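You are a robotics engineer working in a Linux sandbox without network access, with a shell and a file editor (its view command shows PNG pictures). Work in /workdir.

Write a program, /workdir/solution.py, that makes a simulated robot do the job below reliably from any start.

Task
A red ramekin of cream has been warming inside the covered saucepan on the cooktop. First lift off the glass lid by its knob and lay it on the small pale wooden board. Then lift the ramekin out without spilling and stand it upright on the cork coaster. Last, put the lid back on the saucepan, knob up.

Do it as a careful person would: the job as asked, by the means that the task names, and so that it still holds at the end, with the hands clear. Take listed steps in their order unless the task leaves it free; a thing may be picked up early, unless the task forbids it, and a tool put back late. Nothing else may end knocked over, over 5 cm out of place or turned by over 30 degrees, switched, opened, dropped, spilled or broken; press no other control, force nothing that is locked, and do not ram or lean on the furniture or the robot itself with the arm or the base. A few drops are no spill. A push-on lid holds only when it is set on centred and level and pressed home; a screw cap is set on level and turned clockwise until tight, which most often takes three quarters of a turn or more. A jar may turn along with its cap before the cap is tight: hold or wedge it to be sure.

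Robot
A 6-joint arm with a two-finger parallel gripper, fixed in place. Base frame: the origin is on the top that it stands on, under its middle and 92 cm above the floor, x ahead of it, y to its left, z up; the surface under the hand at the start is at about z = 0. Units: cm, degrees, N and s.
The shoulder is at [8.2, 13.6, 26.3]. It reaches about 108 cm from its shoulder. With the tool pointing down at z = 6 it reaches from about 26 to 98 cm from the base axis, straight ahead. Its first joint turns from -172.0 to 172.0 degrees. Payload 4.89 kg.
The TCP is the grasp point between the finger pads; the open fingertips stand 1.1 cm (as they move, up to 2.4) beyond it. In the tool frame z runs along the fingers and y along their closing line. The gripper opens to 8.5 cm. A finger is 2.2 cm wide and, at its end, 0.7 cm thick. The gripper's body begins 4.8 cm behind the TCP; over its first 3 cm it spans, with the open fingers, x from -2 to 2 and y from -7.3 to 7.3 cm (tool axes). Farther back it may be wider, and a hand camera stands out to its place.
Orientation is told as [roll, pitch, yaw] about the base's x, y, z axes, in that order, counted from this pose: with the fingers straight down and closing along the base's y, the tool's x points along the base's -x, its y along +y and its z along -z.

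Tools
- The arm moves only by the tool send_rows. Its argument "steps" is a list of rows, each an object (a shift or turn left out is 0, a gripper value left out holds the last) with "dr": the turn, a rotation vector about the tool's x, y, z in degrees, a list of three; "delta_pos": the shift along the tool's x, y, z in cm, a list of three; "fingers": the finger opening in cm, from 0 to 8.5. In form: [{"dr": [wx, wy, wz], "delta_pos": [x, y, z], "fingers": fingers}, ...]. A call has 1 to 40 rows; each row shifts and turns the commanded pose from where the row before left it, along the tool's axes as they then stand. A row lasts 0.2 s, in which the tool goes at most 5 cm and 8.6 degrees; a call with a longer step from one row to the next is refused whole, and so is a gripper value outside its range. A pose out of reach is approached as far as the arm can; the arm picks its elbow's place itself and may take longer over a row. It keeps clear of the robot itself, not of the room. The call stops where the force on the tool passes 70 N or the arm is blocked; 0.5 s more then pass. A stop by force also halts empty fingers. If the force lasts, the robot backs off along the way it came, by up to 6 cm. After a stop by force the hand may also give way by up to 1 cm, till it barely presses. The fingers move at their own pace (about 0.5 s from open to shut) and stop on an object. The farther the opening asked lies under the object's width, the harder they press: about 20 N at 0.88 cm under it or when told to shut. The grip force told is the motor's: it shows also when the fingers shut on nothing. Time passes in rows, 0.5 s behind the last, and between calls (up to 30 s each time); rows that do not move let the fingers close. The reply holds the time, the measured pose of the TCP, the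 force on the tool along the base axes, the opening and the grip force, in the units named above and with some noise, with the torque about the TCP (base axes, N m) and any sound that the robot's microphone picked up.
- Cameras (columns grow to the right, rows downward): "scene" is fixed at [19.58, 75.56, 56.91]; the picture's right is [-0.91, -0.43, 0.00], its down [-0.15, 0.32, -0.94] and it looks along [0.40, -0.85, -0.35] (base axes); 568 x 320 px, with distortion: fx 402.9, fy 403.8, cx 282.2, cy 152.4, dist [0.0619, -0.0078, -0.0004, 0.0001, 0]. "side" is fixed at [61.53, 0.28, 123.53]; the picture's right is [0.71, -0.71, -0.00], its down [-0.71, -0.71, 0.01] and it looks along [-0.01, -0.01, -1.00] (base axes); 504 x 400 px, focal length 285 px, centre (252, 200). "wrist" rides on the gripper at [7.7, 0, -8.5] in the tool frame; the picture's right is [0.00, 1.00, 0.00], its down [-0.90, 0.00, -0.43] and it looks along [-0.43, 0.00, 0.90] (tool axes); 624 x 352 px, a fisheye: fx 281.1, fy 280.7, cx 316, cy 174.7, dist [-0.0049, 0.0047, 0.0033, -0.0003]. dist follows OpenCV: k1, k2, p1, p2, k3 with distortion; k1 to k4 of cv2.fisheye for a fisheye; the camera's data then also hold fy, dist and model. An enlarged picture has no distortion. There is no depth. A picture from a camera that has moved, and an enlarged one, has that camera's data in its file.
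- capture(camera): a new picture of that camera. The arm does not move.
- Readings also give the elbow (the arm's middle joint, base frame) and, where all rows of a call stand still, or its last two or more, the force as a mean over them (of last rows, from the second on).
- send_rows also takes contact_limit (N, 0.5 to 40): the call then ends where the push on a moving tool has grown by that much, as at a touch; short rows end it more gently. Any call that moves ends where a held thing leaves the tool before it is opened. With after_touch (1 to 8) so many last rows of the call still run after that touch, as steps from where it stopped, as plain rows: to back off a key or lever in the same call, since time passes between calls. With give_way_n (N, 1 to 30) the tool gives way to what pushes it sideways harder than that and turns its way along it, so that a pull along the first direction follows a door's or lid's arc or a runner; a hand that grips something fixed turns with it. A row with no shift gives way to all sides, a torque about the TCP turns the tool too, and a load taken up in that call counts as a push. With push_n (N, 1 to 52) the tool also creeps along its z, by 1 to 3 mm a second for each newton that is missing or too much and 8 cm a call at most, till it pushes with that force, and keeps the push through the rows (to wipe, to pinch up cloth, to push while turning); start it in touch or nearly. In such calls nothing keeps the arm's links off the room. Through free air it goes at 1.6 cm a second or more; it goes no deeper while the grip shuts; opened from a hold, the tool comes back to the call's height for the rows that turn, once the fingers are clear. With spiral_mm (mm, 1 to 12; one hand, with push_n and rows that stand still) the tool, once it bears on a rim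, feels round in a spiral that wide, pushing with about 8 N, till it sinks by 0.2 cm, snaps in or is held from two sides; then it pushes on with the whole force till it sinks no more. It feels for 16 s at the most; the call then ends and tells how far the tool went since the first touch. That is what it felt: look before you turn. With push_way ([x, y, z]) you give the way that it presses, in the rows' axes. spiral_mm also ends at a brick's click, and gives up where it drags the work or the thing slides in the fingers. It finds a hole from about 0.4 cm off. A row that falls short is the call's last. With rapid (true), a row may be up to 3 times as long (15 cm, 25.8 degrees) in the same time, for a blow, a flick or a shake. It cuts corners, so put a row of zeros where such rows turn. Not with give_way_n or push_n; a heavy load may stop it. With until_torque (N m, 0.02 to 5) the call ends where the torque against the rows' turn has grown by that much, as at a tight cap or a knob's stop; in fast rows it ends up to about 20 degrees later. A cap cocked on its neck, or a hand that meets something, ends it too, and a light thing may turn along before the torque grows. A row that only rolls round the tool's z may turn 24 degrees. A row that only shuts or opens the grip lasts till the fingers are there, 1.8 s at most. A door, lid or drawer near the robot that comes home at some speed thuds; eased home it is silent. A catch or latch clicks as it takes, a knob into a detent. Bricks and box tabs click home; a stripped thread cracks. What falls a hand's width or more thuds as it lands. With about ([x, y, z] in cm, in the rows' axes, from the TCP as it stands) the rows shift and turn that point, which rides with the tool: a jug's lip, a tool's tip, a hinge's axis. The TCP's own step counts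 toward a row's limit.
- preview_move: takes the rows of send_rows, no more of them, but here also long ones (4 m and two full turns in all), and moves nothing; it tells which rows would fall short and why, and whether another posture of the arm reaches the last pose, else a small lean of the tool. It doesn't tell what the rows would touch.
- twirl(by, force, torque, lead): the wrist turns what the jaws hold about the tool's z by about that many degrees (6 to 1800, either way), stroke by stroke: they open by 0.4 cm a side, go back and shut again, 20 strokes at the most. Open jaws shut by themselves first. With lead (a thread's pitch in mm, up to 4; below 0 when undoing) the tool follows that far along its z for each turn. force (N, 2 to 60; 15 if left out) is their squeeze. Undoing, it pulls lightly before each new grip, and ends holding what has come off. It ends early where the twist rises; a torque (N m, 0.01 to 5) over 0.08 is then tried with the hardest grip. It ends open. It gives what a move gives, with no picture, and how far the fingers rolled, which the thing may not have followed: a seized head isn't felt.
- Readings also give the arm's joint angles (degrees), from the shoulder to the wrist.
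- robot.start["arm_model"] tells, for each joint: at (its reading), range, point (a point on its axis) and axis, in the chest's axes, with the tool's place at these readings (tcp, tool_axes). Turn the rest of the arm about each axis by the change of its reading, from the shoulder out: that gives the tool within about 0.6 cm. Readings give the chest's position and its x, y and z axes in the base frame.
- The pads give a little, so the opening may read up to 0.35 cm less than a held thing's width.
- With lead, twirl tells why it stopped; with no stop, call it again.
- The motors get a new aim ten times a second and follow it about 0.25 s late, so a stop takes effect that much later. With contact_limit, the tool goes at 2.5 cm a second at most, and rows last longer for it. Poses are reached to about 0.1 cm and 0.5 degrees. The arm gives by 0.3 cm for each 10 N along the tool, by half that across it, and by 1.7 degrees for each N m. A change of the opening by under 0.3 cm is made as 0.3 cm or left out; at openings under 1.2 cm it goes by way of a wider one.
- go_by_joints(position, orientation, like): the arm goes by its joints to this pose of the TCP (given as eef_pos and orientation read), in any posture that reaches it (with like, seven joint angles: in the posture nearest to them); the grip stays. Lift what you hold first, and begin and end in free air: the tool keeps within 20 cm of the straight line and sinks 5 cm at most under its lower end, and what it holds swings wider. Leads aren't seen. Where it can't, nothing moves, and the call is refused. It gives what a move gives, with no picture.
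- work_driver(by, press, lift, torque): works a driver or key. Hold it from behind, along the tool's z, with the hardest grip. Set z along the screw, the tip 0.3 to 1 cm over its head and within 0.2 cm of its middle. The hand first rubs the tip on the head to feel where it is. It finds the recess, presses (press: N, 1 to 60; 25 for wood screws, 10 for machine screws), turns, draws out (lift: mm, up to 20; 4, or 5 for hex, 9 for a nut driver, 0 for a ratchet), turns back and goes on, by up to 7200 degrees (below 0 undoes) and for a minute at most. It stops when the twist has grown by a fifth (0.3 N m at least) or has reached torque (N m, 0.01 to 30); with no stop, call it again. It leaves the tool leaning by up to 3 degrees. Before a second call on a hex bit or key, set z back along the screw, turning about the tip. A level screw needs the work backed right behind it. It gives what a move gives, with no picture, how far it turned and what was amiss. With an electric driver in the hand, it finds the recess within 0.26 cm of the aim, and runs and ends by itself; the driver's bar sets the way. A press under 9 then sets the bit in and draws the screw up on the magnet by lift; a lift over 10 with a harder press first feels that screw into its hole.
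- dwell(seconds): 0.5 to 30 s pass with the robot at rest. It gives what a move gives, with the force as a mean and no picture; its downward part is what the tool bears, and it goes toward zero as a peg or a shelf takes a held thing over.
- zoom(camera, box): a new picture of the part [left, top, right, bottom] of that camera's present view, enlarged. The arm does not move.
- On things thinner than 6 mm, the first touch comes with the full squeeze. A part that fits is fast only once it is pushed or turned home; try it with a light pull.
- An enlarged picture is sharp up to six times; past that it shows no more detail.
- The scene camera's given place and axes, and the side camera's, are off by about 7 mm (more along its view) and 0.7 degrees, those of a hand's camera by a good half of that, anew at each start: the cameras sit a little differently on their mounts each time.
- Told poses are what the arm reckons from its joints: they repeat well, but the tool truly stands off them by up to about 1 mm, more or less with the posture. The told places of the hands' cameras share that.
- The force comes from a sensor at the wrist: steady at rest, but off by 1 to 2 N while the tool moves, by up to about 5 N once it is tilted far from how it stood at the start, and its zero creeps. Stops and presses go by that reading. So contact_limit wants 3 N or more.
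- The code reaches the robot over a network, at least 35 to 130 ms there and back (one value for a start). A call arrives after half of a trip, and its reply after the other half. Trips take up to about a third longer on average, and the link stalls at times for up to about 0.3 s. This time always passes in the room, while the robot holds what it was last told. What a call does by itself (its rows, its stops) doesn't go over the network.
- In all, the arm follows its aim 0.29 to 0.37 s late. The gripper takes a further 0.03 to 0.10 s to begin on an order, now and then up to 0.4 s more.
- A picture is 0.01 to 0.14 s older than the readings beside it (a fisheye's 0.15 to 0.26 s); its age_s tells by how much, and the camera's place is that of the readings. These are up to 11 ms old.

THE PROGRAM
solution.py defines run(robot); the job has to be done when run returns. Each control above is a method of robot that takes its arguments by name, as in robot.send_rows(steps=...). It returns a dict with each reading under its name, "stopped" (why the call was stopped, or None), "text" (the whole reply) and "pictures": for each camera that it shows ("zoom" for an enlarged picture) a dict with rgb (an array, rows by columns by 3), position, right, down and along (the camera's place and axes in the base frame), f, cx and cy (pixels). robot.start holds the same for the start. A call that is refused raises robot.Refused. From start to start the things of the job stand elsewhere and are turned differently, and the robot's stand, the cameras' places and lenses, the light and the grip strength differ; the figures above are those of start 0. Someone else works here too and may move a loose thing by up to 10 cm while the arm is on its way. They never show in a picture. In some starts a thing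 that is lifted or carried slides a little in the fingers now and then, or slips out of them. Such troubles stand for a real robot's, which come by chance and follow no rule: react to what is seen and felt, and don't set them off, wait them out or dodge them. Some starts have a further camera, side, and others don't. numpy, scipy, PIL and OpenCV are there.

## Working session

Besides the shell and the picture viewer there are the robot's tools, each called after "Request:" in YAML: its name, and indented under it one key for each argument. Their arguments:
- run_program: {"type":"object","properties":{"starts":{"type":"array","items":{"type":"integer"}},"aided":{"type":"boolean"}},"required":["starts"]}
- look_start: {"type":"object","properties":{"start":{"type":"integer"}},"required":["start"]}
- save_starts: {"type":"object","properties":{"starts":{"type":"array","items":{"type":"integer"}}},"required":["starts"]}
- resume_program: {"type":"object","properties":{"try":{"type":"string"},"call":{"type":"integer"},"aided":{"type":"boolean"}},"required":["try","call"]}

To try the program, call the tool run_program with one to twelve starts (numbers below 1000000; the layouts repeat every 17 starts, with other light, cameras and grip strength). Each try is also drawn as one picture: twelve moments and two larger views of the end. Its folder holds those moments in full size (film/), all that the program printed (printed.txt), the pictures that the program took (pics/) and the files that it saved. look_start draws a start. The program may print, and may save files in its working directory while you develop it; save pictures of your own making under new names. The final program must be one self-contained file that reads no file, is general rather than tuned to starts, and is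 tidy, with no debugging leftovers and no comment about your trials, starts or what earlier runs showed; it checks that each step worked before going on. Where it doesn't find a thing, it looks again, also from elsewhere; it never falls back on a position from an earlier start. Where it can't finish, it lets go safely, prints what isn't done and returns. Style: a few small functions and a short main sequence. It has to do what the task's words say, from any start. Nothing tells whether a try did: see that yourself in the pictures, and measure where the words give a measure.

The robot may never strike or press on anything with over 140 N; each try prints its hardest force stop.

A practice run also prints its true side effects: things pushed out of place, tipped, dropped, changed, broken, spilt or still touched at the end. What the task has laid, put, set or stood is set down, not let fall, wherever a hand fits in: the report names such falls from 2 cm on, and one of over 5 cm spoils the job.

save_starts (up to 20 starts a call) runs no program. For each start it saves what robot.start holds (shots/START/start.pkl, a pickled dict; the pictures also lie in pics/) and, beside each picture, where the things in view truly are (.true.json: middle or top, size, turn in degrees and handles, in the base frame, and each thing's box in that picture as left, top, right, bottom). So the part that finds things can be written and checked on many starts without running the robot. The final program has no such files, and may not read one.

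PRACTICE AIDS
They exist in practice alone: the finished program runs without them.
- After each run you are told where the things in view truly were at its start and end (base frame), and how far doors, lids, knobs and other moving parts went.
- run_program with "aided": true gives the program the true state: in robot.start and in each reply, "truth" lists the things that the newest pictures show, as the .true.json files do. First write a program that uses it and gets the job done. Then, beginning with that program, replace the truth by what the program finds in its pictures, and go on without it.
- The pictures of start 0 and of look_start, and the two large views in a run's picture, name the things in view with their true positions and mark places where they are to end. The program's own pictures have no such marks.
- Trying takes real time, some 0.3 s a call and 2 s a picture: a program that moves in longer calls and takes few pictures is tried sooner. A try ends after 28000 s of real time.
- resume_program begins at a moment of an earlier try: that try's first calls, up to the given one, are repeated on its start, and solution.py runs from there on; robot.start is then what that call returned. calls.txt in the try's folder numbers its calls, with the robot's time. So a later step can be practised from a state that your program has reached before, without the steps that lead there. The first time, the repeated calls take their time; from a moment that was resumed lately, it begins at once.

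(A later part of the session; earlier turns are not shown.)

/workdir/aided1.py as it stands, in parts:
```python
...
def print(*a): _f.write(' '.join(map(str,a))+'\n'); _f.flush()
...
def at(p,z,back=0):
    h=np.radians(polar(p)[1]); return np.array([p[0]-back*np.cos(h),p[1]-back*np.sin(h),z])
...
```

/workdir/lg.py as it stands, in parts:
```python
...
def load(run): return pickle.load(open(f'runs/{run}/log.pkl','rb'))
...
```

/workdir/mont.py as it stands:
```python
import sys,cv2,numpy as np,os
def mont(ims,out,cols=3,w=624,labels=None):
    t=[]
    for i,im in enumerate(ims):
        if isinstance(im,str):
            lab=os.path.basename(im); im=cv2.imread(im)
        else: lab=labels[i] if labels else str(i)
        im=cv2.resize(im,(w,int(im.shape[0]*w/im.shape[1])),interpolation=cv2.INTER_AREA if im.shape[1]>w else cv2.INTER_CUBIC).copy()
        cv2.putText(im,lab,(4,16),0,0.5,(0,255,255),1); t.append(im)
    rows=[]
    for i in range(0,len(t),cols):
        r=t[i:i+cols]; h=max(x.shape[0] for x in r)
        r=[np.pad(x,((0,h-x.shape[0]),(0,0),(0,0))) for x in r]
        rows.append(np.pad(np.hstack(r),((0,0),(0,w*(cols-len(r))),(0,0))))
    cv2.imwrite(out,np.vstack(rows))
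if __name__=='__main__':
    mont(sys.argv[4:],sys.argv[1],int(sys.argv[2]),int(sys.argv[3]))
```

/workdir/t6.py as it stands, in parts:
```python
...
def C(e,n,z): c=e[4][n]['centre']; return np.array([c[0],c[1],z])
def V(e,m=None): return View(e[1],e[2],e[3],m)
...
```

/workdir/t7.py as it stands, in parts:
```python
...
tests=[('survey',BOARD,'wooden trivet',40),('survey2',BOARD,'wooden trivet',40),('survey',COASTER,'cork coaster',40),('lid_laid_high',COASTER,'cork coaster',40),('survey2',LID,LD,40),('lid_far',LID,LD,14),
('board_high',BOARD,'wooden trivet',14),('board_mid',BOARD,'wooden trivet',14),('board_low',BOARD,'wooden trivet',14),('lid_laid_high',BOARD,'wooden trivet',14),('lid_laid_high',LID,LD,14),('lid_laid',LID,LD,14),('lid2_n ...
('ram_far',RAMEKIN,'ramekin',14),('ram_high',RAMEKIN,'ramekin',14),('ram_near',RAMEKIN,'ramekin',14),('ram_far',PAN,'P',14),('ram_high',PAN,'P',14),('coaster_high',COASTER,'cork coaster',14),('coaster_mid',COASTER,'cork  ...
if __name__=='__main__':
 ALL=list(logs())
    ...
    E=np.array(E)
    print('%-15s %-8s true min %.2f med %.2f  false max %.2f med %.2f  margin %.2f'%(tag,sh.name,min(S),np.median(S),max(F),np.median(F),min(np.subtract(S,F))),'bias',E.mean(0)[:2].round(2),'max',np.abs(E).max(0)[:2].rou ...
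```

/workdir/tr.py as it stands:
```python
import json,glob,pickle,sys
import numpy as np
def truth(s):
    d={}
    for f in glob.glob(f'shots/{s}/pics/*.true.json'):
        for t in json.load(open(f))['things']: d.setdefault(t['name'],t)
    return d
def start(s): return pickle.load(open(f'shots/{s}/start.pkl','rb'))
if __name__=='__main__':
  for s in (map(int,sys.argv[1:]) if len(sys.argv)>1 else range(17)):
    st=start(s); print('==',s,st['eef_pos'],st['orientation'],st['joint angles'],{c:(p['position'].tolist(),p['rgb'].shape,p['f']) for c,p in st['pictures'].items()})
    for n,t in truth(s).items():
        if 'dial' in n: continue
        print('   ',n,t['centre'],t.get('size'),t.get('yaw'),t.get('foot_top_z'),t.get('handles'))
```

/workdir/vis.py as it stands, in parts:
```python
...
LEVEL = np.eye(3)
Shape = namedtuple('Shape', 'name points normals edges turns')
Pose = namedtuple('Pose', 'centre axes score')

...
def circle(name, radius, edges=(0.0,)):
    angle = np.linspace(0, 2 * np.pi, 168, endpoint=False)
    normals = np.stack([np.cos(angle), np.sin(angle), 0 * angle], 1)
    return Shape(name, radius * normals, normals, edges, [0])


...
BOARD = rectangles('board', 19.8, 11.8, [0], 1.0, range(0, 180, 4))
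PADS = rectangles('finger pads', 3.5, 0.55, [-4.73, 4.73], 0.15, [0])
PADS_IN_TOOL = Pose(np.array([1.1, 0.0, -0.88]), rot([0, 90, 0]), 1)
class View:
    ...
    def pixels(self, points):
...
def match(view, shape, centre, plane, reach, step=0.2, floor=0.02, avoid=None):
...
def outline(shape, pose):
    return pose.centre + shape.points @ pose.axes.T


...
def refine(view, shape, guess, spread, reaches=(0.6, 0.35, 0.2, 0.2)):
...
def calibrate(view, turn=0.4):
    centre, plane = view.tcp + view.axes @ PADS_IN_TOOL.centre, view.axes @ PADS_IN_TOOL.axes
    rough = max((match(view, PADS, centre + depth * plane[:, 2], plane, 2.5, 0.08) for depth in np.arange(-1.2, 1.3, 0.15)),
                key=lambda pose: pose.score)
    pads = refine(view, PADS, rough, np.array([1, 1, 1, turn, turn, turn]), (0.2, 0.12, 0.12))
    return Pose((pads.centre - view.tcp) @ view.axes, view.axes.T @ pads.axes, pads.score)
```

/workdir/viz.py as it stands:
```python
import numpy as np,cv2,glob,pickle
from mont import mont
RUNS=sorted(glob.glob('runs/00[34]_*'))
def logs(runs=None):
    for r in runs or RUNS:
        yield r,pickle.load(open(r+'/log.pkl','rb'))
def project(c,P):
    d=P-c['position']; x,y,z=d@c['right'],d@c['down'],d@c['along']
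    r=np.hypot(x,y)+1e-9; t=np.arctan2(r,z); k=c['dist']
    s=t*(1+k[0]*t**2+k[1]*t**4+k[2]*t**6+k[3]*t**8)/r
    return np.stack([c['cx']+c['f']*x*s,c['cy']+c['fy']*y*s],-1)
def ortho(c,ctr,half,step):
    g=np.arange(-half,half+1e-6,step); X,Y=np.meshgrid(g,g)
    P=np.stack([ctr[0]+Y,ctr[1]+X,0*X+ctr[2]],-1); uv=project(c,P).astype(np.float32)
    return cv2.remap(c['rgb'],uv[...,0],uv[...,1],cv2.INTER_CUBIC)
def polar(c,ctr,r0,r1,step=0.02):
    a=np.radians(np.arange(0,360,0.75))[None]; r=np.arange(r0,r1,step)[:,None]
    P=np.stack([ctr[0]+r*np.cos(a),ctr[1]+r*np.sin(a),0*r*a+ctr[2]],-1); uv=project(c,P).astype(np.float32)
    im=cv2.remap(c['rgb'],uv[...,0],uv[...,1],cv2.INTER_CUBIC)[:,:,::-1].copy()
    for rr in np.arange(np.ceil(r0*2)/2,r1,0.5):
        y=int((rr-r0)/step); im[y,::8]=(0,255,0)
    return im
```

View /workdir/a.png

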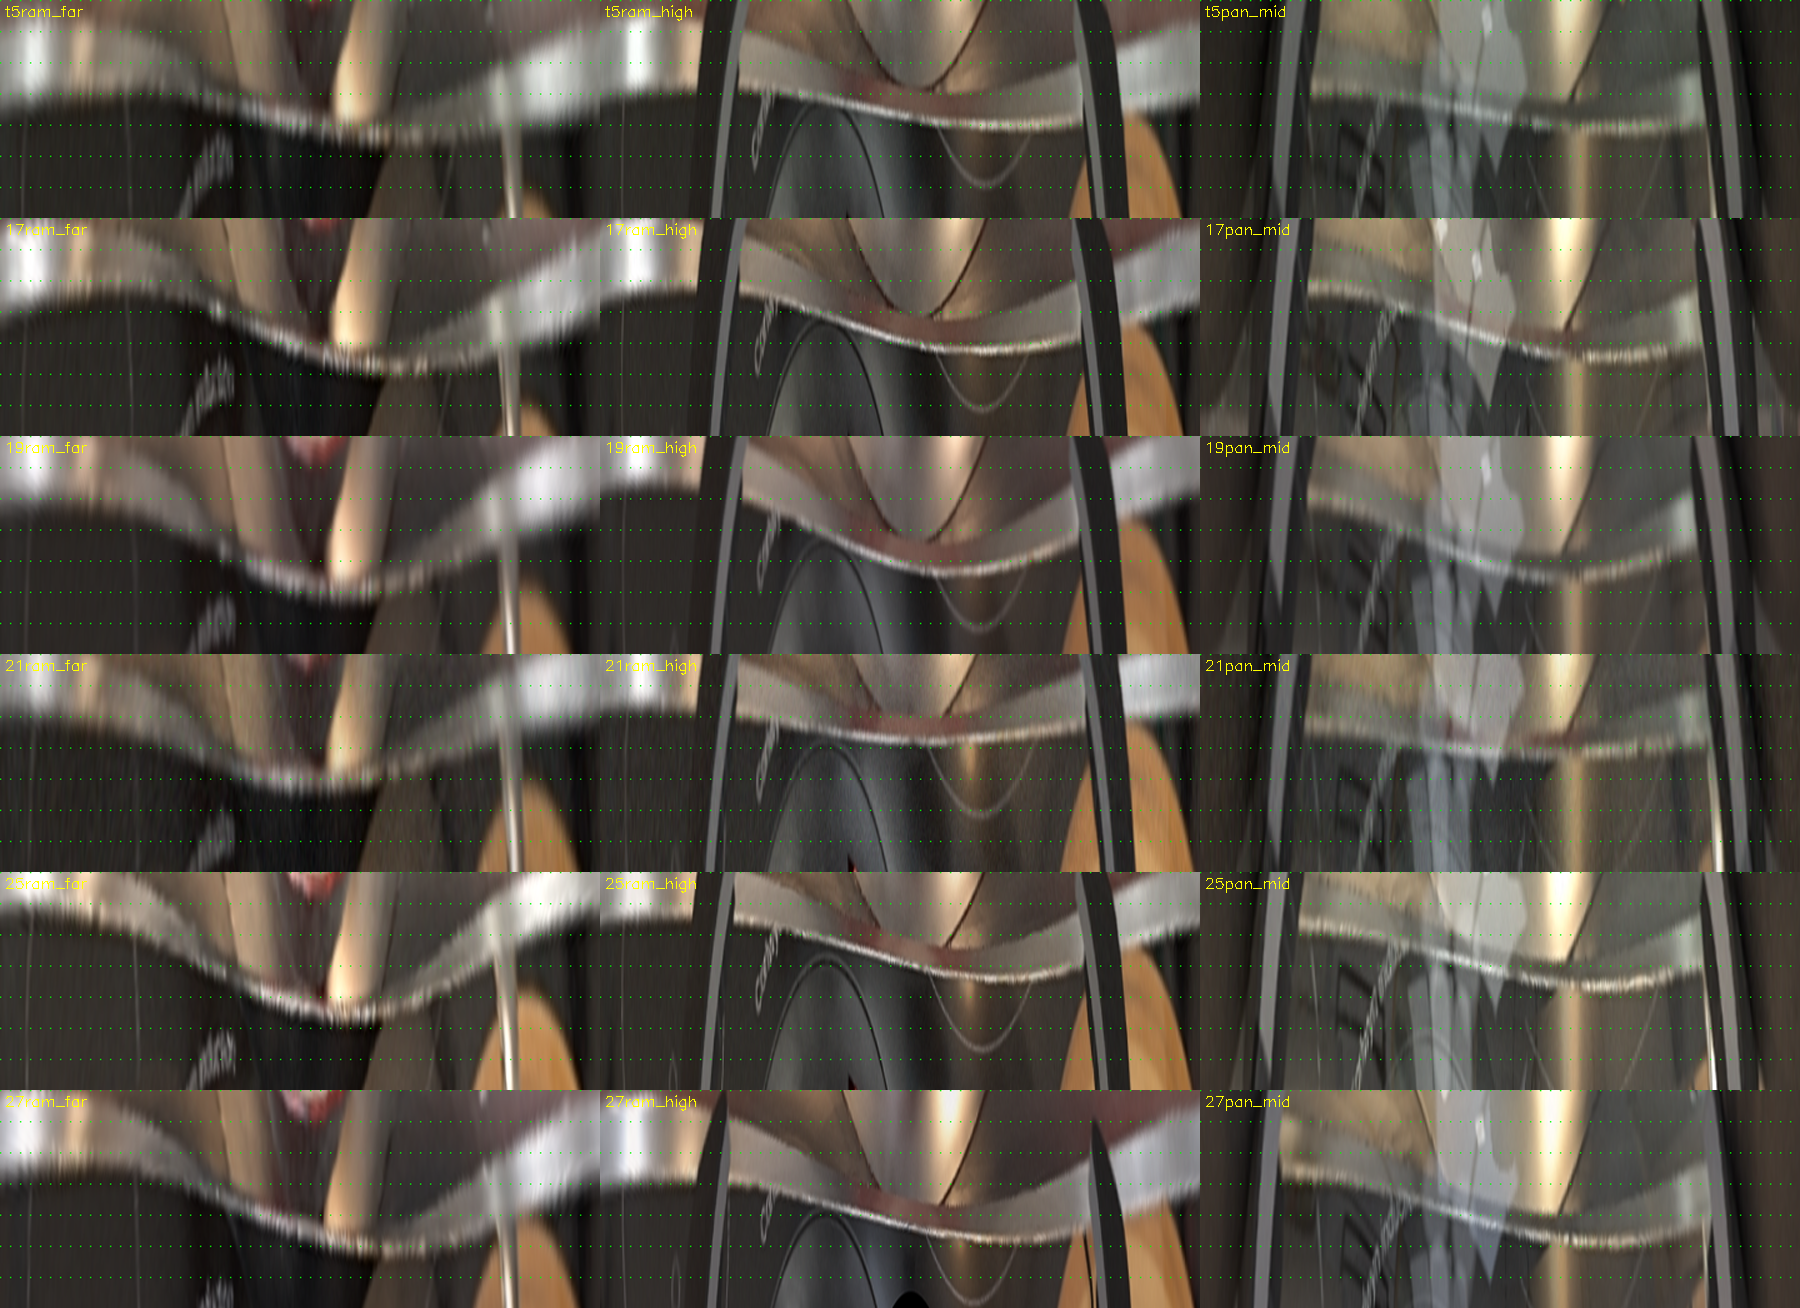

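```bash
cd /workdir && cat > t11.py <<'E'
from t6 import *
ALL=list(logs()); M={r:calibrate(V(L[0])) for r,L in ALL}; pickle.dump(M,open('mounts.pkl','wb'))
for rad,edges in ((8.7,(0,)),(8.8,(0,)),(8.9,(0,)),(8.65,(-.15,.15)),(8.7,(-.12,.12))):
  sh=circle('p',rad,edges)
  for tag in ('ram_far','ram_high','ram_lift','pan_mid'):
    S=[];E=[];F=[];E2=[]
    for r,L in ALL:
        D={e[0]:e for e in L}
        if tag=='pan_mid' and D[tag][4]['saucepan lid']['centre'][2]<10: continue
        v=V(D[tag],M[r]); c=C(D['cal0'],'saucepan lid',15.9)
        m=match(v,sh,c,LEVEL,1.5); f=match(v,sh,c,LEVEL,12,avoid=c)
        S.append(m.score);F.append(f.score);E.append(refine(v,sh,m,np.array([2,2,0,0,0,0])).centre-c); E2.append(refine(v,sh,m,np.array([2,2,2,0,0,0])).centre-c)
    print(rad,edges,tag,'%.2f %.2f | %.2f'%(min(S),np.median(S),max(F)),np.mean(E,0)[:2].round(2),np.std(E,0)[:2].round(2),np.mean(E2,0).round(2),np.std(E2,0).round(2))
E
python3 t11.py
```

```text
8.7 (0,) ram_far 0.86 0.93 | 0.46 [-0.58  0.02] [0.1 0.1] [-0.81 -0.02  0.47] [0.08 0.08 0.17]
8.7 (0,) ram_high 0.69 0.80 | 0.43 [-0.31 -0.02] [0.06 0.05] [-0.31 -0.03 -0.01] [0.06 0.06 0.11]
8.7 (0,) ram_lift 0.48 0.57 | 0.84 [-0.31 -0.04] [0.06 0.06] [-0.31 -0.04 -0.02] [0.06 0.06 0.08]
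8.7 (0,) pan_mid 0.37 0.46 | 0.57 [-0.39  0.01] [0.08 0.1 ] [-0.42 -0.03  0.22] [0.07 0.07 0.13]
8.8 (0,) ram_far 0.92 0.95 | 0.47 [-0.47  0.01] [0.11 0.09] [-0.57  0.    0.19] [0.08 0.09 0.17]
8.8 (0,) ram_high 0.53 0.77 | 0.42 [-0.21  0.  ] [0.06 0.07] [-0.21 -0.02 -0.16] [0.06 0.06 0.11]
8.8 (0,) ram_lift 0.45 0.52 | 0.84 [-0.33 -0.08] [0.44 0.25] [-0.28 -0.08 -0.21] [0.24 0.16 0.19]
8.8 (0,) pan_mid 0.40 0.48 | 0.57 [-0.29 -0.01] [0.07 0.07] [-0.29 -0.02 -0.01] [0.07 0.08 0.13]
8.9 (0,) ram_far 0.90 0.95 | 0.48 [-0.38  0.02] [0.11 0.09] [-0.33  0.02 -0.09] [0.07 0.09 0.17]
8.9 (0,) ram_high 0.50 0.74 | 0.41 [-0.16 -0.02] [0.23 0.18] [-0.16 -0.04 -0.27] [0.24 0.17 0.11]
8.9 (0,) ram_lift 0.45 0.49 | 0.81 [-0.09  0.02] [0.07 0.1 ] [-0.11 -0.02 -0.31] [0.05 0.06 0.07]
8.9 (0,) pan_mid 0.39 0.45 | 0.53 [-0.17  0.02] [0.07 0.06] [-0.15 -0.01 -0.24] [0.07 0.08 0.13]
8.65 (-0.15, 0.15) ram_far 0.81 0.85 | 0.44 [-0.43  0.08] [0.12 0.13] [-0.71  0.    0.46] [0.09 0.09 0.17]
8.65 (-0.15, 0.15) ram_high 0.63 0.75 | 0.41 [-0.33 -0.01] [0.13 0.06] [-0.3   0.    0.02] [0.1  0.07 0.1 ]
8.65 (-0.15, 0.15) ram_lift 0.44 0.53 | 0.80 [-0.63 -0.05] [0.52 0.1 ] [-0.53 -0.15 -0.2 ] [0.35 0.27 0.29]
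8.65 (-0.15, 0.15) pan_mid 0.34 0.41 | 0.53 [-0.34 -0.02] [0.07 0.07] [-0.35 -0.    0.18] [0.06 0.09 0.15]
8.7 (-0.12, 0.12) ram_far 0.83 0.89 | 0.45 [-0.48  0.08] [0.12 0.11] [-0.76 -0.01  0.43] [0.1  0.09 0.19]
8.7 (-0.12, 0.12) ram_high 0.61 0.77 | 0.41 [-0.24  0.02] [0.07 0.06] [-0.23 -0.   -0.07] [0.06 0.06 0.11]
8.7 (-0.12, 0.12) ram_lift 0.44 0.53 | 0.83 [-0.33 -0.01] [0.32 0.06] [-0.31 -0.06 -0.14] [0.26 0.14 0.17]
8.7 (-0.12, 0.12) pan_mid 0.37 0.44 | 0.55 [-0.29 -0.  ] [0.08 0.07] [-0.3   0.01  0.11] [0.08 0.08 0.14]
```

```bash
cd /workdir && cat > t11.py <<'E'
from t6 import *
ALL=list(logs()); M=pickle.load(open('mounts.pkl','rb'))
for rad,edges in ((9.0,(0,)),(8.95,(0,))):
  sh=circle('p',rad,edges)
  for tag in ('ram_far','ram_high','ram_lift','pan_mid'):
    S=[];E=[];F=[];E2=[]
    for r,L in ALL:
        D={e[0]:e for e in L}
        if tag=='pan_mid' and D[tag][4]['saucepan lid']['centre'][2]<10: continue
        v=V(D[tag],M[r]); c=C(D['cal0'],'saucepan lid',15.5)
        m=match(v,sh,c,LEVEL,1.5); f=match(v,sh,c,LEVEL,12,avoid=c)
        S.append(m.score);F.append(f.score);E.append(refine(v,sh,m,np.array([2,2,0,0,0,0])).centre-c); E2.append(refine(v,sh,m,np.array([2,2,2,0,0,0])).centre-c)
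    print(rad,edges,tag,'%.2f %.2f | %.2f'%(min(S),np.median(S),max(F)),np.mean(E,0)[:2].round(2),np.std(E,0)[:2].round(2),np.mean(E2,0).round(2),np.std(E2,0).round(2))
E
python3 t11.py
```

```text
9.0 (0,) ram_far 0.93 0.95 | 0.47 [-0.07  0.04] [0.11 0.1 ] [-0.08  0.04  0.02] [0.07 0.1  0.16]
9.0 (0,) ram_high 0.63 0.79 | 0.42 [-0.    0.01] [0.05 0.05] [-0.01  0.   -0.06] [0.06 0.06 0.1 ]
9.0 (0,) ram_lift 0.47 0.57 | 0.85 [-0.01 -0.  ] [0.05 0.06] [-0.01 -0.01 -0.06] [0.05 0.06 0.07]
9.0 (0,) pan_mid 0.42 0.47 | 0.56 [-0.02  0.01] [0.07 0.08] [-0.02  0.   -0.07] [0.07 0.08 0.13]
8.95 (0,) ram_far 0.93 0.95 | 0.47 [-0.12  0.04] [0.11 0.1 ] [-0.2   0.03  0.17] [0.07 0.1  0.16]
8.95 (0,) ram_high 0.68 0.80 | 0.42 [-0.06  0.  ] [0.05 0.05] [-0.06 -0.    0.01] [0.06 0.06 0.1 ]
8.95 (0,) ram_lift 0.47 0.58 | 0.84 [-0.17 -0.11] [0.36 0.35] [-0.17 -0.1   0.  ] [0.37 0.32 0.08]
8.95 (0,) pan_mid 0.40 0.46 | 0.56 [-0.08  0.  ] [0.07 0.08] [-0.08 -0.    0.05] [0.07 0.08 0.13]
```

```bash
cd /workdir && cat > t12.py <<'E'
from t6 import *
from mont import mont
ALL=list(logs()); M=pickle.load(open('mounts.pkl','rb'))
sh=circle('p',9.0); ims=[];labs=[]
for r,L in ALL[:7]:
        D={e[0]:e for e in L}; tag='pan_mid'
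        if D[tag][4]['saucepan lid']['centre'][2]<10: continue
        v=V(D[tag],M[r]); c=C(D['cal0'],'saucepan lid',15.5)
        m=match(v,sh,c,LEVEL,1.5); f=match(v,sh,c,LEVEL,12,avoid=c)
        im=D[tag][1]['rgb'][:,:,::-1].copy()
        for p,col in ((m,(0,255,0)),(f,(0,0,255))):
            for x,y in v.pixels(outline(sh,p)).round().astype(int)[::2]: cv2.circle(im,(x,y),1,col,-1)
        ims.append(im); labs.append('%s %.2f %.2f'%(r[-2:],m.score,f.score))
mont(ims,'a.png',3,624,labs)
E
python3 t12.py
```

```text
(no output)
```

View /workdir/a.png

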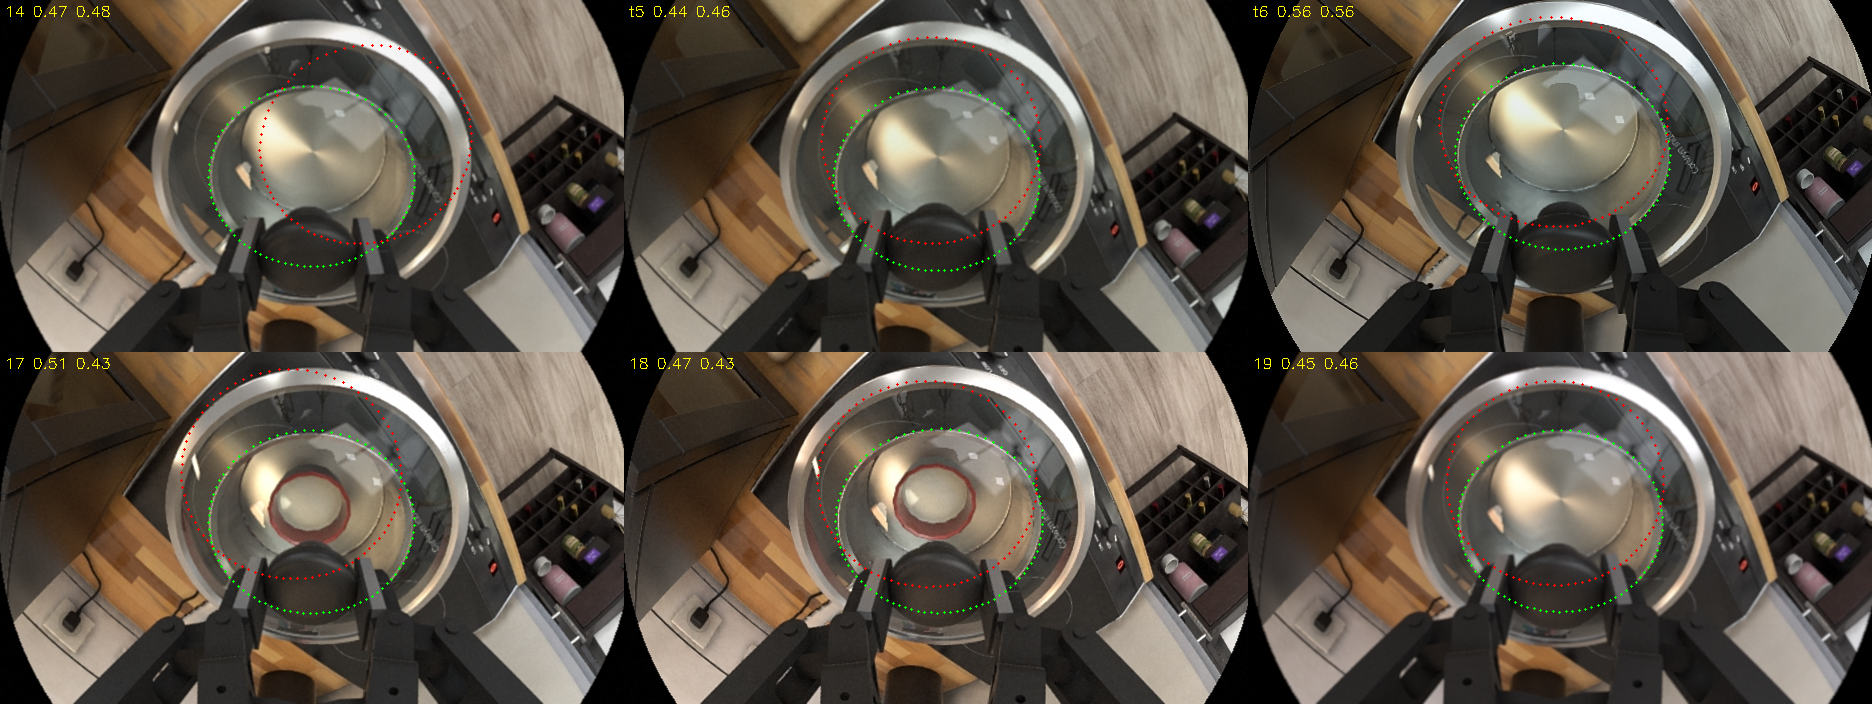

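```bash
cd /workdir && cat > t13.py <<'E'
from tr import *
import pprint
st=start(0); pprint.pprint(st['arm_model'],width=200,compact=True)
J=st['arm_model']['joints'] if 'joints' in st['arm_model'] else None
E
python3 t13.py; python3 - <<'E'
import sys; sys.path.insert(0,'/workdir')
import os; os.chdir('/workdir')
from tr import *
for s in range(17):
    t=truth(s); st=start(s)
    print(s,st['eef_pos'],st['orientation'],t['saucepan lid']['centre'][:2],t['wooden trivet']['centre'][:2],t['wooden trivet']['yaw'],t['cork coaster']['centre'][:2] if 'cork coaster' in t else None,t.get('microwave door',{}).get('centre'),t['ramekin']['centre'][:2] if 'ramekin' in t else None,t['ramekin']['yaw'] if 'ramekin' in t else None)
E
```

```text
{'at': [-9.09, -16.72, 0.0, 112.82, 96.08, 90.01, -9.15],
 'axis': [[0.0, 0.0, 1.0], [0.158, 0.9874, 0.0], [0.0, 0.0, 0.0], [0.158, 0.9874, 0.0], [-0.158, -0.9874, 0.0], [-0.9874, 0.158, 0.0003], [-0.0003, -0.0001, -1.0]],
 'point': [[6.0, 0.0, 0.0], [8.18, 13.63, 0.0], [8.18, 13.63, 0.0], [-5.96, 2.62, 40.71], [32.52, -3.54, 36.54], [34.53, 9.0, 36.54], [44.4, 7.42, 26.54]],
 'range': [[-170.0, 170.0], [-95.0, 112.0], [0.0, 0.0], [2.0, 164.0], [-66.0, 273.0], [-170.0, 170.0], [-175.0, 175.0]],
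 'slides': [False, False, False, False, False, False, False],
 'tcp': [44.4, 7.42, 12.33],
 'tool_axes': [[-1.0, -0.001, 0.0003], [-0.001, 1.0, 0.0], [-0.0003, -0.0001, -1.0]]}
0 [44.41, 7.44, 38.62] [0.0, 0.0, 0.1] [91.0, 20.8] [51.3, -10.7] -168.0 [33.8, -26.9] [70.9, -11.4, 13.7] [91.0, 20.8] -45.0
1 [59.55, -9.18, 34.7] [0.0, 0.0, 0.0] [91.0, 20.8] [64.4, -4.0] -137.0 [46.3, -3.4] [70.9, -11.4, 13.7] [91.0, 20.8] -45.0
2 [42.48, -18.96, 34.97] [-0.1, 0.1, 0.0] [91.0, 20.8] [61.2, 0.0] 142.0 [36.2, -21.2] [70.9, -11.4, 13.7] [91.0, 20.8] -45.0
3 [42.8, -20.28, 36.31] [-0.1, -0.1, -0.1] [87.5, 24.3] [59.8, 5.5] 118.0 [36.2, -16.7] [67.3, -7.9, 13.7] [87.4, 24.3] -45.0
4 [58.26, 9.06, 38.13] [0.0, 0.0, 0.4] [91.0, 20.8] [65.3, 2.9] -110.0 [40.9, -7.6] [70.9, -11.4, 13.7] [91.0, 20.8] -45.0
5 [59.09, 10.55, 36.8] [0.0, 0.0, 0.0] [87.4, 24.3] [65.1, 2.1] 46.0 [41.7, -7.1] [67.3, -7.9, 13.7] [87.4, 24.3] -45.0
6 [46.12, -41.88, 39.07] [0.0, 0.0, 0.1] [98.1, 13.7] [72.4, -3.5] -122.0 [33.4, -21.1] None [98.0, 13.7] -45.0
7 [62.6, 6.22, 37.8] [0.0, -0.1, 0.0] [91.0, 20.8] [59.1, 8.8] -137.0 [41.2, -14.0] [70.9, -11.4, 13.7] [91.0, 20.8] -45.0
8 [52.16, 21.75, 35.44] [0.0, 0.0, 0.0] [91.0, 20.7] [64.6, 1.6] 98.0 [34.8, -14.3] [70.9, -11.4, 13.7] [91.0, 20.7] -45.0
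9 [51.56, 31.14, 41.03] [0.1, -0.1, 0.1] [91.0, 20.7] [55.3, -2.4] 96.0 [43.0, -21.2] None [91.0, 20.7] -45.0
10 [42.68, -29.12, 39.54] [0.0, 0.0, 0.0] [98.1, 13.7] [65.0, -4.2] 149.0 [47.2, -12.7] None [98.1, 13.7] -45.0
11 [60.55, 2.44, 39.07] [0.0, -0.1, 0.0] [91.0, 20.8] [57.6, 2.9] -43.0 [53.4, -13.3] [70.9, -11.4, 13.7] [91.0, 20.8] -45.0
12 [54.2, -23.48, 33.59] [-0.1, 0.0, 0.1] [91.0, 20.8] [62.2, 2.4] 102.0 [45.2, -5.6] [70.9, -11.4, 13.7] [91.0, 20.8] -45.0
13 [45.01, 22.66, 35.05] [0.0, -0.1, 0.0] [91.0, 20.7] [58.5, 2.1] 28.0 [50.1, -19.7] None [91.0, 20.7] -45.0
14 [44.83, -9.85, 34.11] [0.0, 0.0, 0.1] [91.0, 20.8] [60.5, 0.7] 125.0 [52.1, -17.7] [70.9, -11.4, 13.7] [91.0, 20.8] -45.0
15 [52.13, 30.11, 39.75] [0.0, 0.0, 0.0] [91.0, 27.8] [57.3, 13.9] -15.0 [41.8, -22.0] None [91.0, 27.8] -45.0
16 [45.74, 7.69, 43.08] [0.0, -0.1, 0.0] [91.0, 20.8] [59.0, 8.9] -133.0 [51.9, -14.0] [70.9, -11.4, 13.7] [91.0, 20.8] -45.0
```

```bash
cd /workdir && cat > vis2.py <<'E'
from collections import namedtuple

import cv2
import numpy as np
from scipy.optimize import least_squares
from scipy.signal import fftconvolve
from scipy.spatial import cKDTree
from scipy.spatial.transform import Rotation

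UP = np.array([0.0, 0.0, 1.0])
LEVEL = np.eye(3)
Pose = namedtuple('Pose', 'centre axes score', defaults=(LEVEL, 0.0))
Shape = namedtuple('Shape', 'name points normals edges turns step look face', defaults=((0.0,), (0,), 0.2, None, (1.0,)))


def rot(vector):
    return Rotation.from_rotvec(vector, degrees=True).as_matrix()


def circle(radius):
    angle = np.linspace(0, 2 * np.pi, 168, endpoint=False)
    normals = np.stack([np.cos(angle), np.sin(angle), 0 * angle], 1)
    return radius * normals, normals


def rectangles(length, width, corner, middles=(0.0,)):
    points, normals = [], []
    for turn, out, side in ((0, length, width), (90, width, length), (180, length, width), (270, width, length)):
        axes = rot(turn * UP)
        for along in np.linspace(corner - side / 2, side / 2 - corner, int(3 * side) + 6):
            points += [axes @ [out / 2, along, 0] + [0, middle, 0] for middle in middles]
            normals += [axes[:, 0]] * len(middles)
    return np.array(points), np.array(normals)


def plain_wood(red, green, blue, edginess):
    return (green > 4.3) * (red > green - 0.02) * (green > blue + 0.1) * (1 - edginess)


def red_glaze(red, green, blue, edginess):
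    return red > green + 0.25


INSIDE = np.linspace(0.3, 0.8, 8)
LID = Shape('lid', *circle(8.62), edges=(-0.38, 0.38))
PAN = Shape('saucepan', *circle(9.0))
RAMEKIN = Shape('ramekin', *circle(3.91), edges=(-0.17, 0.17), look=red_glaze)
COASTER = Shape('coaster', *circle(4.6), step=0.3, look=plain_wood, face=INSIDE)
BOARD = Shape('board', *rectangles(19.8, 11.8, 1.0), turns=range(0, 180, 5), step=0.4, look=plain_wood, face=INSIDE)
PADS = Shape('finger pads', *rectangles(3.5, 0.55, 0.15, (-4.73, 4.73)), step=0.08)
PADS_IN_TOOL = Pose(np.array([1.1, 0.0, -0.88]), rot([0, 90, 0]))


class View:
    def __init__(self, picture, tcp, axes, mount=None):
        self.lens, self.tcp, self.axes, self.mount = picture, tcp, axes, mount or PADS_IN_TOOL
        self.image = cv2.GaussianBlur(np.log(picture['rgb'].astype(np.float32) + 20), (0, 0), 0.8)
        self.clear = np.pad(np.ones(np.subtract(self.image.shape[:2], 2), np.float32), 1)

    def pixels(self, points):
        lens = self.lens
        local = ((points - self.tcp) @ self.axes - PADS_IN_TOOL.centre) @ PADS_IN_TOOL.axes
        points = (local @ self.mount.axes.T + self.mount.centre) @ self.axes.T + self.tcp
        local = (points - lens['position']) @ np.array([lens['right'], lens['down'], lens['along']]).T
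        across = np.linalg.norm(local[..., :2], axis=-1, keepdims=True) + 1e-9
        angle = np.arctan2(across, local[..., 2:])
        angle = angle * np.polyval([*lens['dist'][::-1], 1], angle ** 2)
        return local[..., :2] / across * angle * [lens['f'], lens['fy']] + [lens['cx'], lens['cy']]

    def sample(self, image, points):
        return cv2.remap(image, self.pixels(points).astype(np.float32), None, cv2.INTER_LINEAR,
                         borderMode=cv2.BORDER_REPLICATE)

    def hide(self, line):
        cv2.polylines(self.clear, [self.pixels(line).round().astype(np.int32)], True, 0, 34)


def grid(pose, cells, step):
    ticks = np.arange(-cells, cells + 1) * step
    return pose.centre + ticks[:, None, None] * pose.axes[:, 0] + ticks[None, :, None] * pose.axes[:, 1]

FLOOR=[0.02]
def match(view, shape, guess, reach, avoid=None):
    size = int(np.linalg.norm(shape.points, axis=1).max() / shape.step) + 4
    places = grid(guess, int(reach / shape.step) + size, shape.step)
    colours = cv2.GaussianBlur(view.sample(view.image, places), (0, 0), 0.8)
    dx, dy = np.gradient(colours, axis=(0, 1))
    field = ((dx + 1j * dy) ** 2).sum(-1)
    field *= view.sample(view.clear, places) / (np.abs(field) + FLOOR[0] ** 2)

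    def mean_over(image, points, weights):
        kernel = np.zeros((2 * size + 1, 2 * size + 1), image.dtype)
        cells = size - np.round(points / shape.step).astype(int)
        np.add.at(kernel, (cells[..., 0], cells[..., 1]), weights)
        return fftconvolve(image, kernel, 'valid').real / cells[..., 0].size

    def best(turn):
        points, normals = shape.points @ rot(turn * UP).T, shape.normals @ rot(turn * UP).T
        scores = mean_over(field, points + np.multiply.outer(shape.edges, normals), (normals[:, 0] - 1j * normals[:, 1]) ** 2)
        if shape.look:
            look = shape.look(*np.moveaxis(colours, -1, 0), np.abs(field)).astype(np.float32)
            scores *= mean_over(look, np.multiply.outer(shape.face, points), 1)
        if avoid is not None: scores[np.linalg.norm((places[size:-size,size:-size]-avoid)[...,:2],axis=-1)<3]=-1
        i, j = np.unravel_index(scores.argmax(), scores.shape)
        return Pose(places[i + size, j + size], guess.axes @ rot(turn * UP), scores[i, j])

    return max(map(best, shape.turns), key=lambda pose: pose.score)


def outline(shape, pose):
    return pose.centre + shape.points @ pose.axes.T


def trace(view, shape, pose, reach):
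    points, normals = outline(shape, pose), shape.normals @ pose.axes.T
    shifts = np.arange(-reach, reach + 0.01, 0.02)

    def colours(offset):
        return view.sample(view.image, points[:, None] + (shifts + offset)[:, None] * normals[:, None])

    contrast = np.prod([np.linalg.norm(colours(edge + 0.06) - colours(edge - 0.06), axis=-1)
                        for edge in shape.edges], 0)
    found = points + shifts[contrast.argmax(1), None] * normals
    pixels = view.pixels(found)
    tangent = view.pixels(found + 0.01 * np.cross(pose.axes[:, 2], normals)) - pixels
    return pixels, tangent[:, ::-1] * [1, -1] / np.linalg.norm(tangent, axis=1, keepdims=True)


def refine(view, shape, guess, spread, reaches=(0.6, 0.35, 0.2, 0.2)):
    def changed(change):
        return Pose(guess.centre + (change * spread)[:3], rot((change * spread)[3:]) @ guess.axes, guess.score)

    def misfit(change, pixels, across):
        return np.r_[((view.pixels(outline(shape, changed(change))) - pixels) * across).sum(1), change]

    change = np.zeros(6)
    for reach in reaches:
        traced = trace(view, shape, changed(change), reach)
        change = least_squares(misfit, change, args=traced, loss='cauchy', f_scale=3 * reach).x
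    return changed(change)
E
cat > t14.py <<'E'
from vis2 import *
import vis2,pickle,time,sys
from viz import logs
np.set_printoptions(linewidth=220,suppress=True)
M=pickle.load(open('mounts.pkl','rb')); LD='saucepan lid'
Z={LD:-1.7,'ramekin':2.1,'wooden trivet':1.3,'cork coaster':0.4}
def ctr(e,n,D):
    if n=='P': return np.r_[D['cal0'][4][LD]['centre'][:2],15.5]
    return np.array(e[4][n]['centre'])+Z[n]*UP
def V(e,r,D):
    v=View(e[1],e[2],e[3],M[r])
    if 3.5<e[5]<4.5:
        g=Pose(e[2]-4.8*UP); p=max((match(v,LID,Pose(g.centre+d*UP),1.5) for d in (-1,-.5,0,.5)),key=lambda p:p.score); v.hide(outline(LID,refine(v,LID,p,np.array([2,2,2,10,10,0.]))))
    return v
def table(tests):
 ALL=list(logs())
 for tag,sh,n,reach,*z in tests:
    S=[];F=[];E=[];t0=time.time()
    for r,L in ALL:
        D={e[0]:e for e in L}
        if tag not in D: continue
        if ('stood' in tag and D[tag][4]['ramekin']['centre'][2]>5) or (tag in('lid_back','end','pan_mid','pan_far') and D[tag][4][LD]['centre'][2]<10): continue
        e=D[tag]; v=V(e,r,D); c=ctr(e,n,D)
        if z: c[2]=z[0]
        m=match(v,sh,Pose(c),1.5); f=match(v,sh,Pose(c if reach<20 else np.r_[e[2][:2],c[2]]),reach,avoid=c); p=refine(v,sh,m,np.array([2,2,0,0,0,10.*(len(sh.turns)>1)]))
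        S.append(m.score);F.append(f.score);E.append(p.centre-c)
    E=np.array(E)
    print('%-15s %-8s true min %.2f med %.2f  false max %.2f med %.2f  margin %.2f'%(tag,sh.name,min(S),np.median(S),max(F),np.median(F),min(np.subtract(S,F))),'bias',E.mean(0)[:2].round(2),'max',np.abs(E).max(0)[:2].round(2),'%.1fs'%((time.time()-t0)/len(S)))
B='wooden trivet';K='cork coaster'
if __name__=='__main__':
  for fl in (0.02,0.035):
    FLOOR[0]=fl; print(fl)
    table([('survey',BOARD,B,40,2.3),('survey2',BOARD,B,40,2.3),('board_high',BOARD,B,14,2.3),('board_mid',BOARD,B,14,2.3),('survey',COASTER,K,40),('coaster_high',COASTER,K,14),('coaster_mid',COASTER,K,14),('pan_mid',PAN,'P',14),('ram_far',RAMEKIN,'ramekin',14),('ram_high',RAMEKIN,'ramekin',14),('ram_near',RAMEKIN,'ramekin',14),('ram_stood',RAMEKIN,'ramekin',14),('ram_stood_high',RAMEKIN,'ramekin',14)])
E
python3 t14.py
```

```text
0.02
survey          board    true min 0.63 med 0.70  false max 0.43 med 0.35  margin 0.27 bias [-0.44  0.03] max [1.1  0.33] 0.6s
survey2         board    true min 0.35 med 0.48  false max 0.35 med 0.34  margin 0.01 bias [0.01 0.25] max [0.44 1.5 ] 0.6s
board_high      board    true min 0.30 med 0.34  false max 0.32 med 0.27  margin 0.03 bias [-0.18  0.1 ] max [0.56 0.38] 0.3s
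board_mid       board    true min 0.15 med 0.28  false max 0.29 med 0.23  margin -0.09 bias [-0.34  0.28] max [1.25 1.01] 0.3s
survey          coaster  true min 0.42 med 0.64  false max 0.29 med 0.26  margin 0.15 bias [-0.1   0.01] max [0.48 0.24] 0.1s
coaster_high    coaster  true min 0.52 med 0.67  false max 0.29 med 0.18  margin 0.26 bias [-0.13  0.04] max [0.4  0.32] 0.1s
coaster_mid     coaster  true min 0.20 med 0.35  false max 0.25 med 0.18  margin 0.01 bias [-0.14  0.06] max [0.48 0.28] 0.1s
pan_mid         saucepan true min 0.42 med 0.47  false max 0.39 med 0.35  margin 0.03 bias [-0.02  0.01] max [0.16 0.13] 0.2s
ram_far         ramekin  true min 0.75 med 0.81  false max 0.19 med 0.11  margin 0.58 bias [-0.05  0.06] max [0.37 0.25] 0.1s
ram_high        ramekin  true min 0.83 med 0.85  false max 0.18 med 0.11  margin 0.65 bias [-0.07 -0.  ] max [0.21 0.12] 0.1s
ram_near        ramekin  true min 0.76 med 0.85  false max 0.31 med 0.23  margin 0.54 bias [-0.06 -0.01] max [0.16 0.14] 0.1s
ram_stood       ramekin  true min 0.81 med 0.83  false max 0.27 med 0.16  margin 0.57 bias [-0.01  0.04] max [0.19 0.2 ] 0.1s
ram_stood_high  ramekin  true min 0.76 med 0.82  false max 0.23 med 0.16  margin 0.53 bias [ 0.04 -0.02] max [0.22 0.33] 0.1s
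0.035
survey          board    true min 0.78 med 0.82  false max 0.48 med 0.44  margin 0.34 bias [-0.44  0.03] max [1.1  0.33] 0.5s
survey2         board    true min 0.37 med 0.55  false max 0.42 med 0.38  margin -0.01 bias [0.   0.22] max [0.43 1.25] 0.6s
board_high      board    true min 0.41 med 0.46  false max 0.39 med 0.28  margin 0.04 bias [-0.18  0.1 ] max [0.56 0.38] 0.4s
board_mid       board    true min 0.17 med 0.36  false max 0.34 med 0.26  margin -0.05 bias [-0.33  0.27] max [1.25 1.01] 0.5s
survey          coaster  true min 0.39 med 0.65  false max 0.33 med 0.28  margin 0.12 bias [-0.1   0.01] max [0.48 0.24] 0.1s
coaster_high    coaster  true min 0.54 med 0.69  false max 0.30 med 0.22  margin 0.24 bias [-0.13  0.04] max [0.4  0.32] 0.1s
coaster_mid     coaster  true min 0.22 med 0.40  false max 0.26 med 0.21  margin 0.01 bias [-0.13  0.04] max [0.44 0.23] 0.1s
pan_mid         saucepan true min 0.42 med 0.46  false max 0.36 med 0.31  margin 0.07 bias [-0.02  0.01] max [0.16 0.13] 0.2s
ram_far         ramekin  true min 0.71 med 0.77  false max 0.18 med 0.10  margin 0.56 bias [-0.05  0.06] max [0.37 0.25] 0.1s
ram_high        ramekin  true min 0.79 med 0.81  false max 0.14 med 0.10  margin 0.66 bias [-0.07 -0.  ] max [0.21 0.12] 0.1s
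ram_near        ramekin  true min 0.73 med 0.82  false max 0.28 med 0.19  margin 0.54 bias [-0.06 -0.01] max [0.16 0.14] 0.1s
ram_stood       ramekin  true min 0.75 med 0.78  false max 0.19 med 0.16  margin 0.58 bias [-0.01  0.04] max [0.19 0.2 ] 0.1s
ram_stood_high  ramekin  true min 0.68 med 0.76  false max 0.22 med 0.13  margin 0.46 bias [ 0.04 -0.02] max [0.22 0.33] 0.1s
```

```bash
cd /workdir && cat > t15.py <<'E'
from t14 import *
from mont import mont
FLOOR[0]=0.03
ims=[];labs=[]
for tag in ('board_high','board_mid'):
  for r,L in logs():
        D={e[0]:e for e in L}; e=D[tag]; v=V(e,r,D); c=ctr(e,B,D); c[2]=2.3; sh=BOARD
        m=match(v,sh,Pose(c),1.5); f=match(v,sh,Pose(c),14,avoid=c)
        im=e[1]['rgb'][:,:,::-1].copy()
        for p,col in ((m,(0,255,0)),(f,(0,0,255))):
            for x,y in v.pixels(outline(sh,p)).round().astype(int)[::3]: cv2.circle(im,(x,y),1,col,-1)
        ims.append(im[:260,130:500]); labs.append('%s %.2f %.2f'%(r[-2:],m.score,f.score))
mont(ims,'a.png',5,370,labs)
E
python3 t15.py
```

```text
(no output)
```

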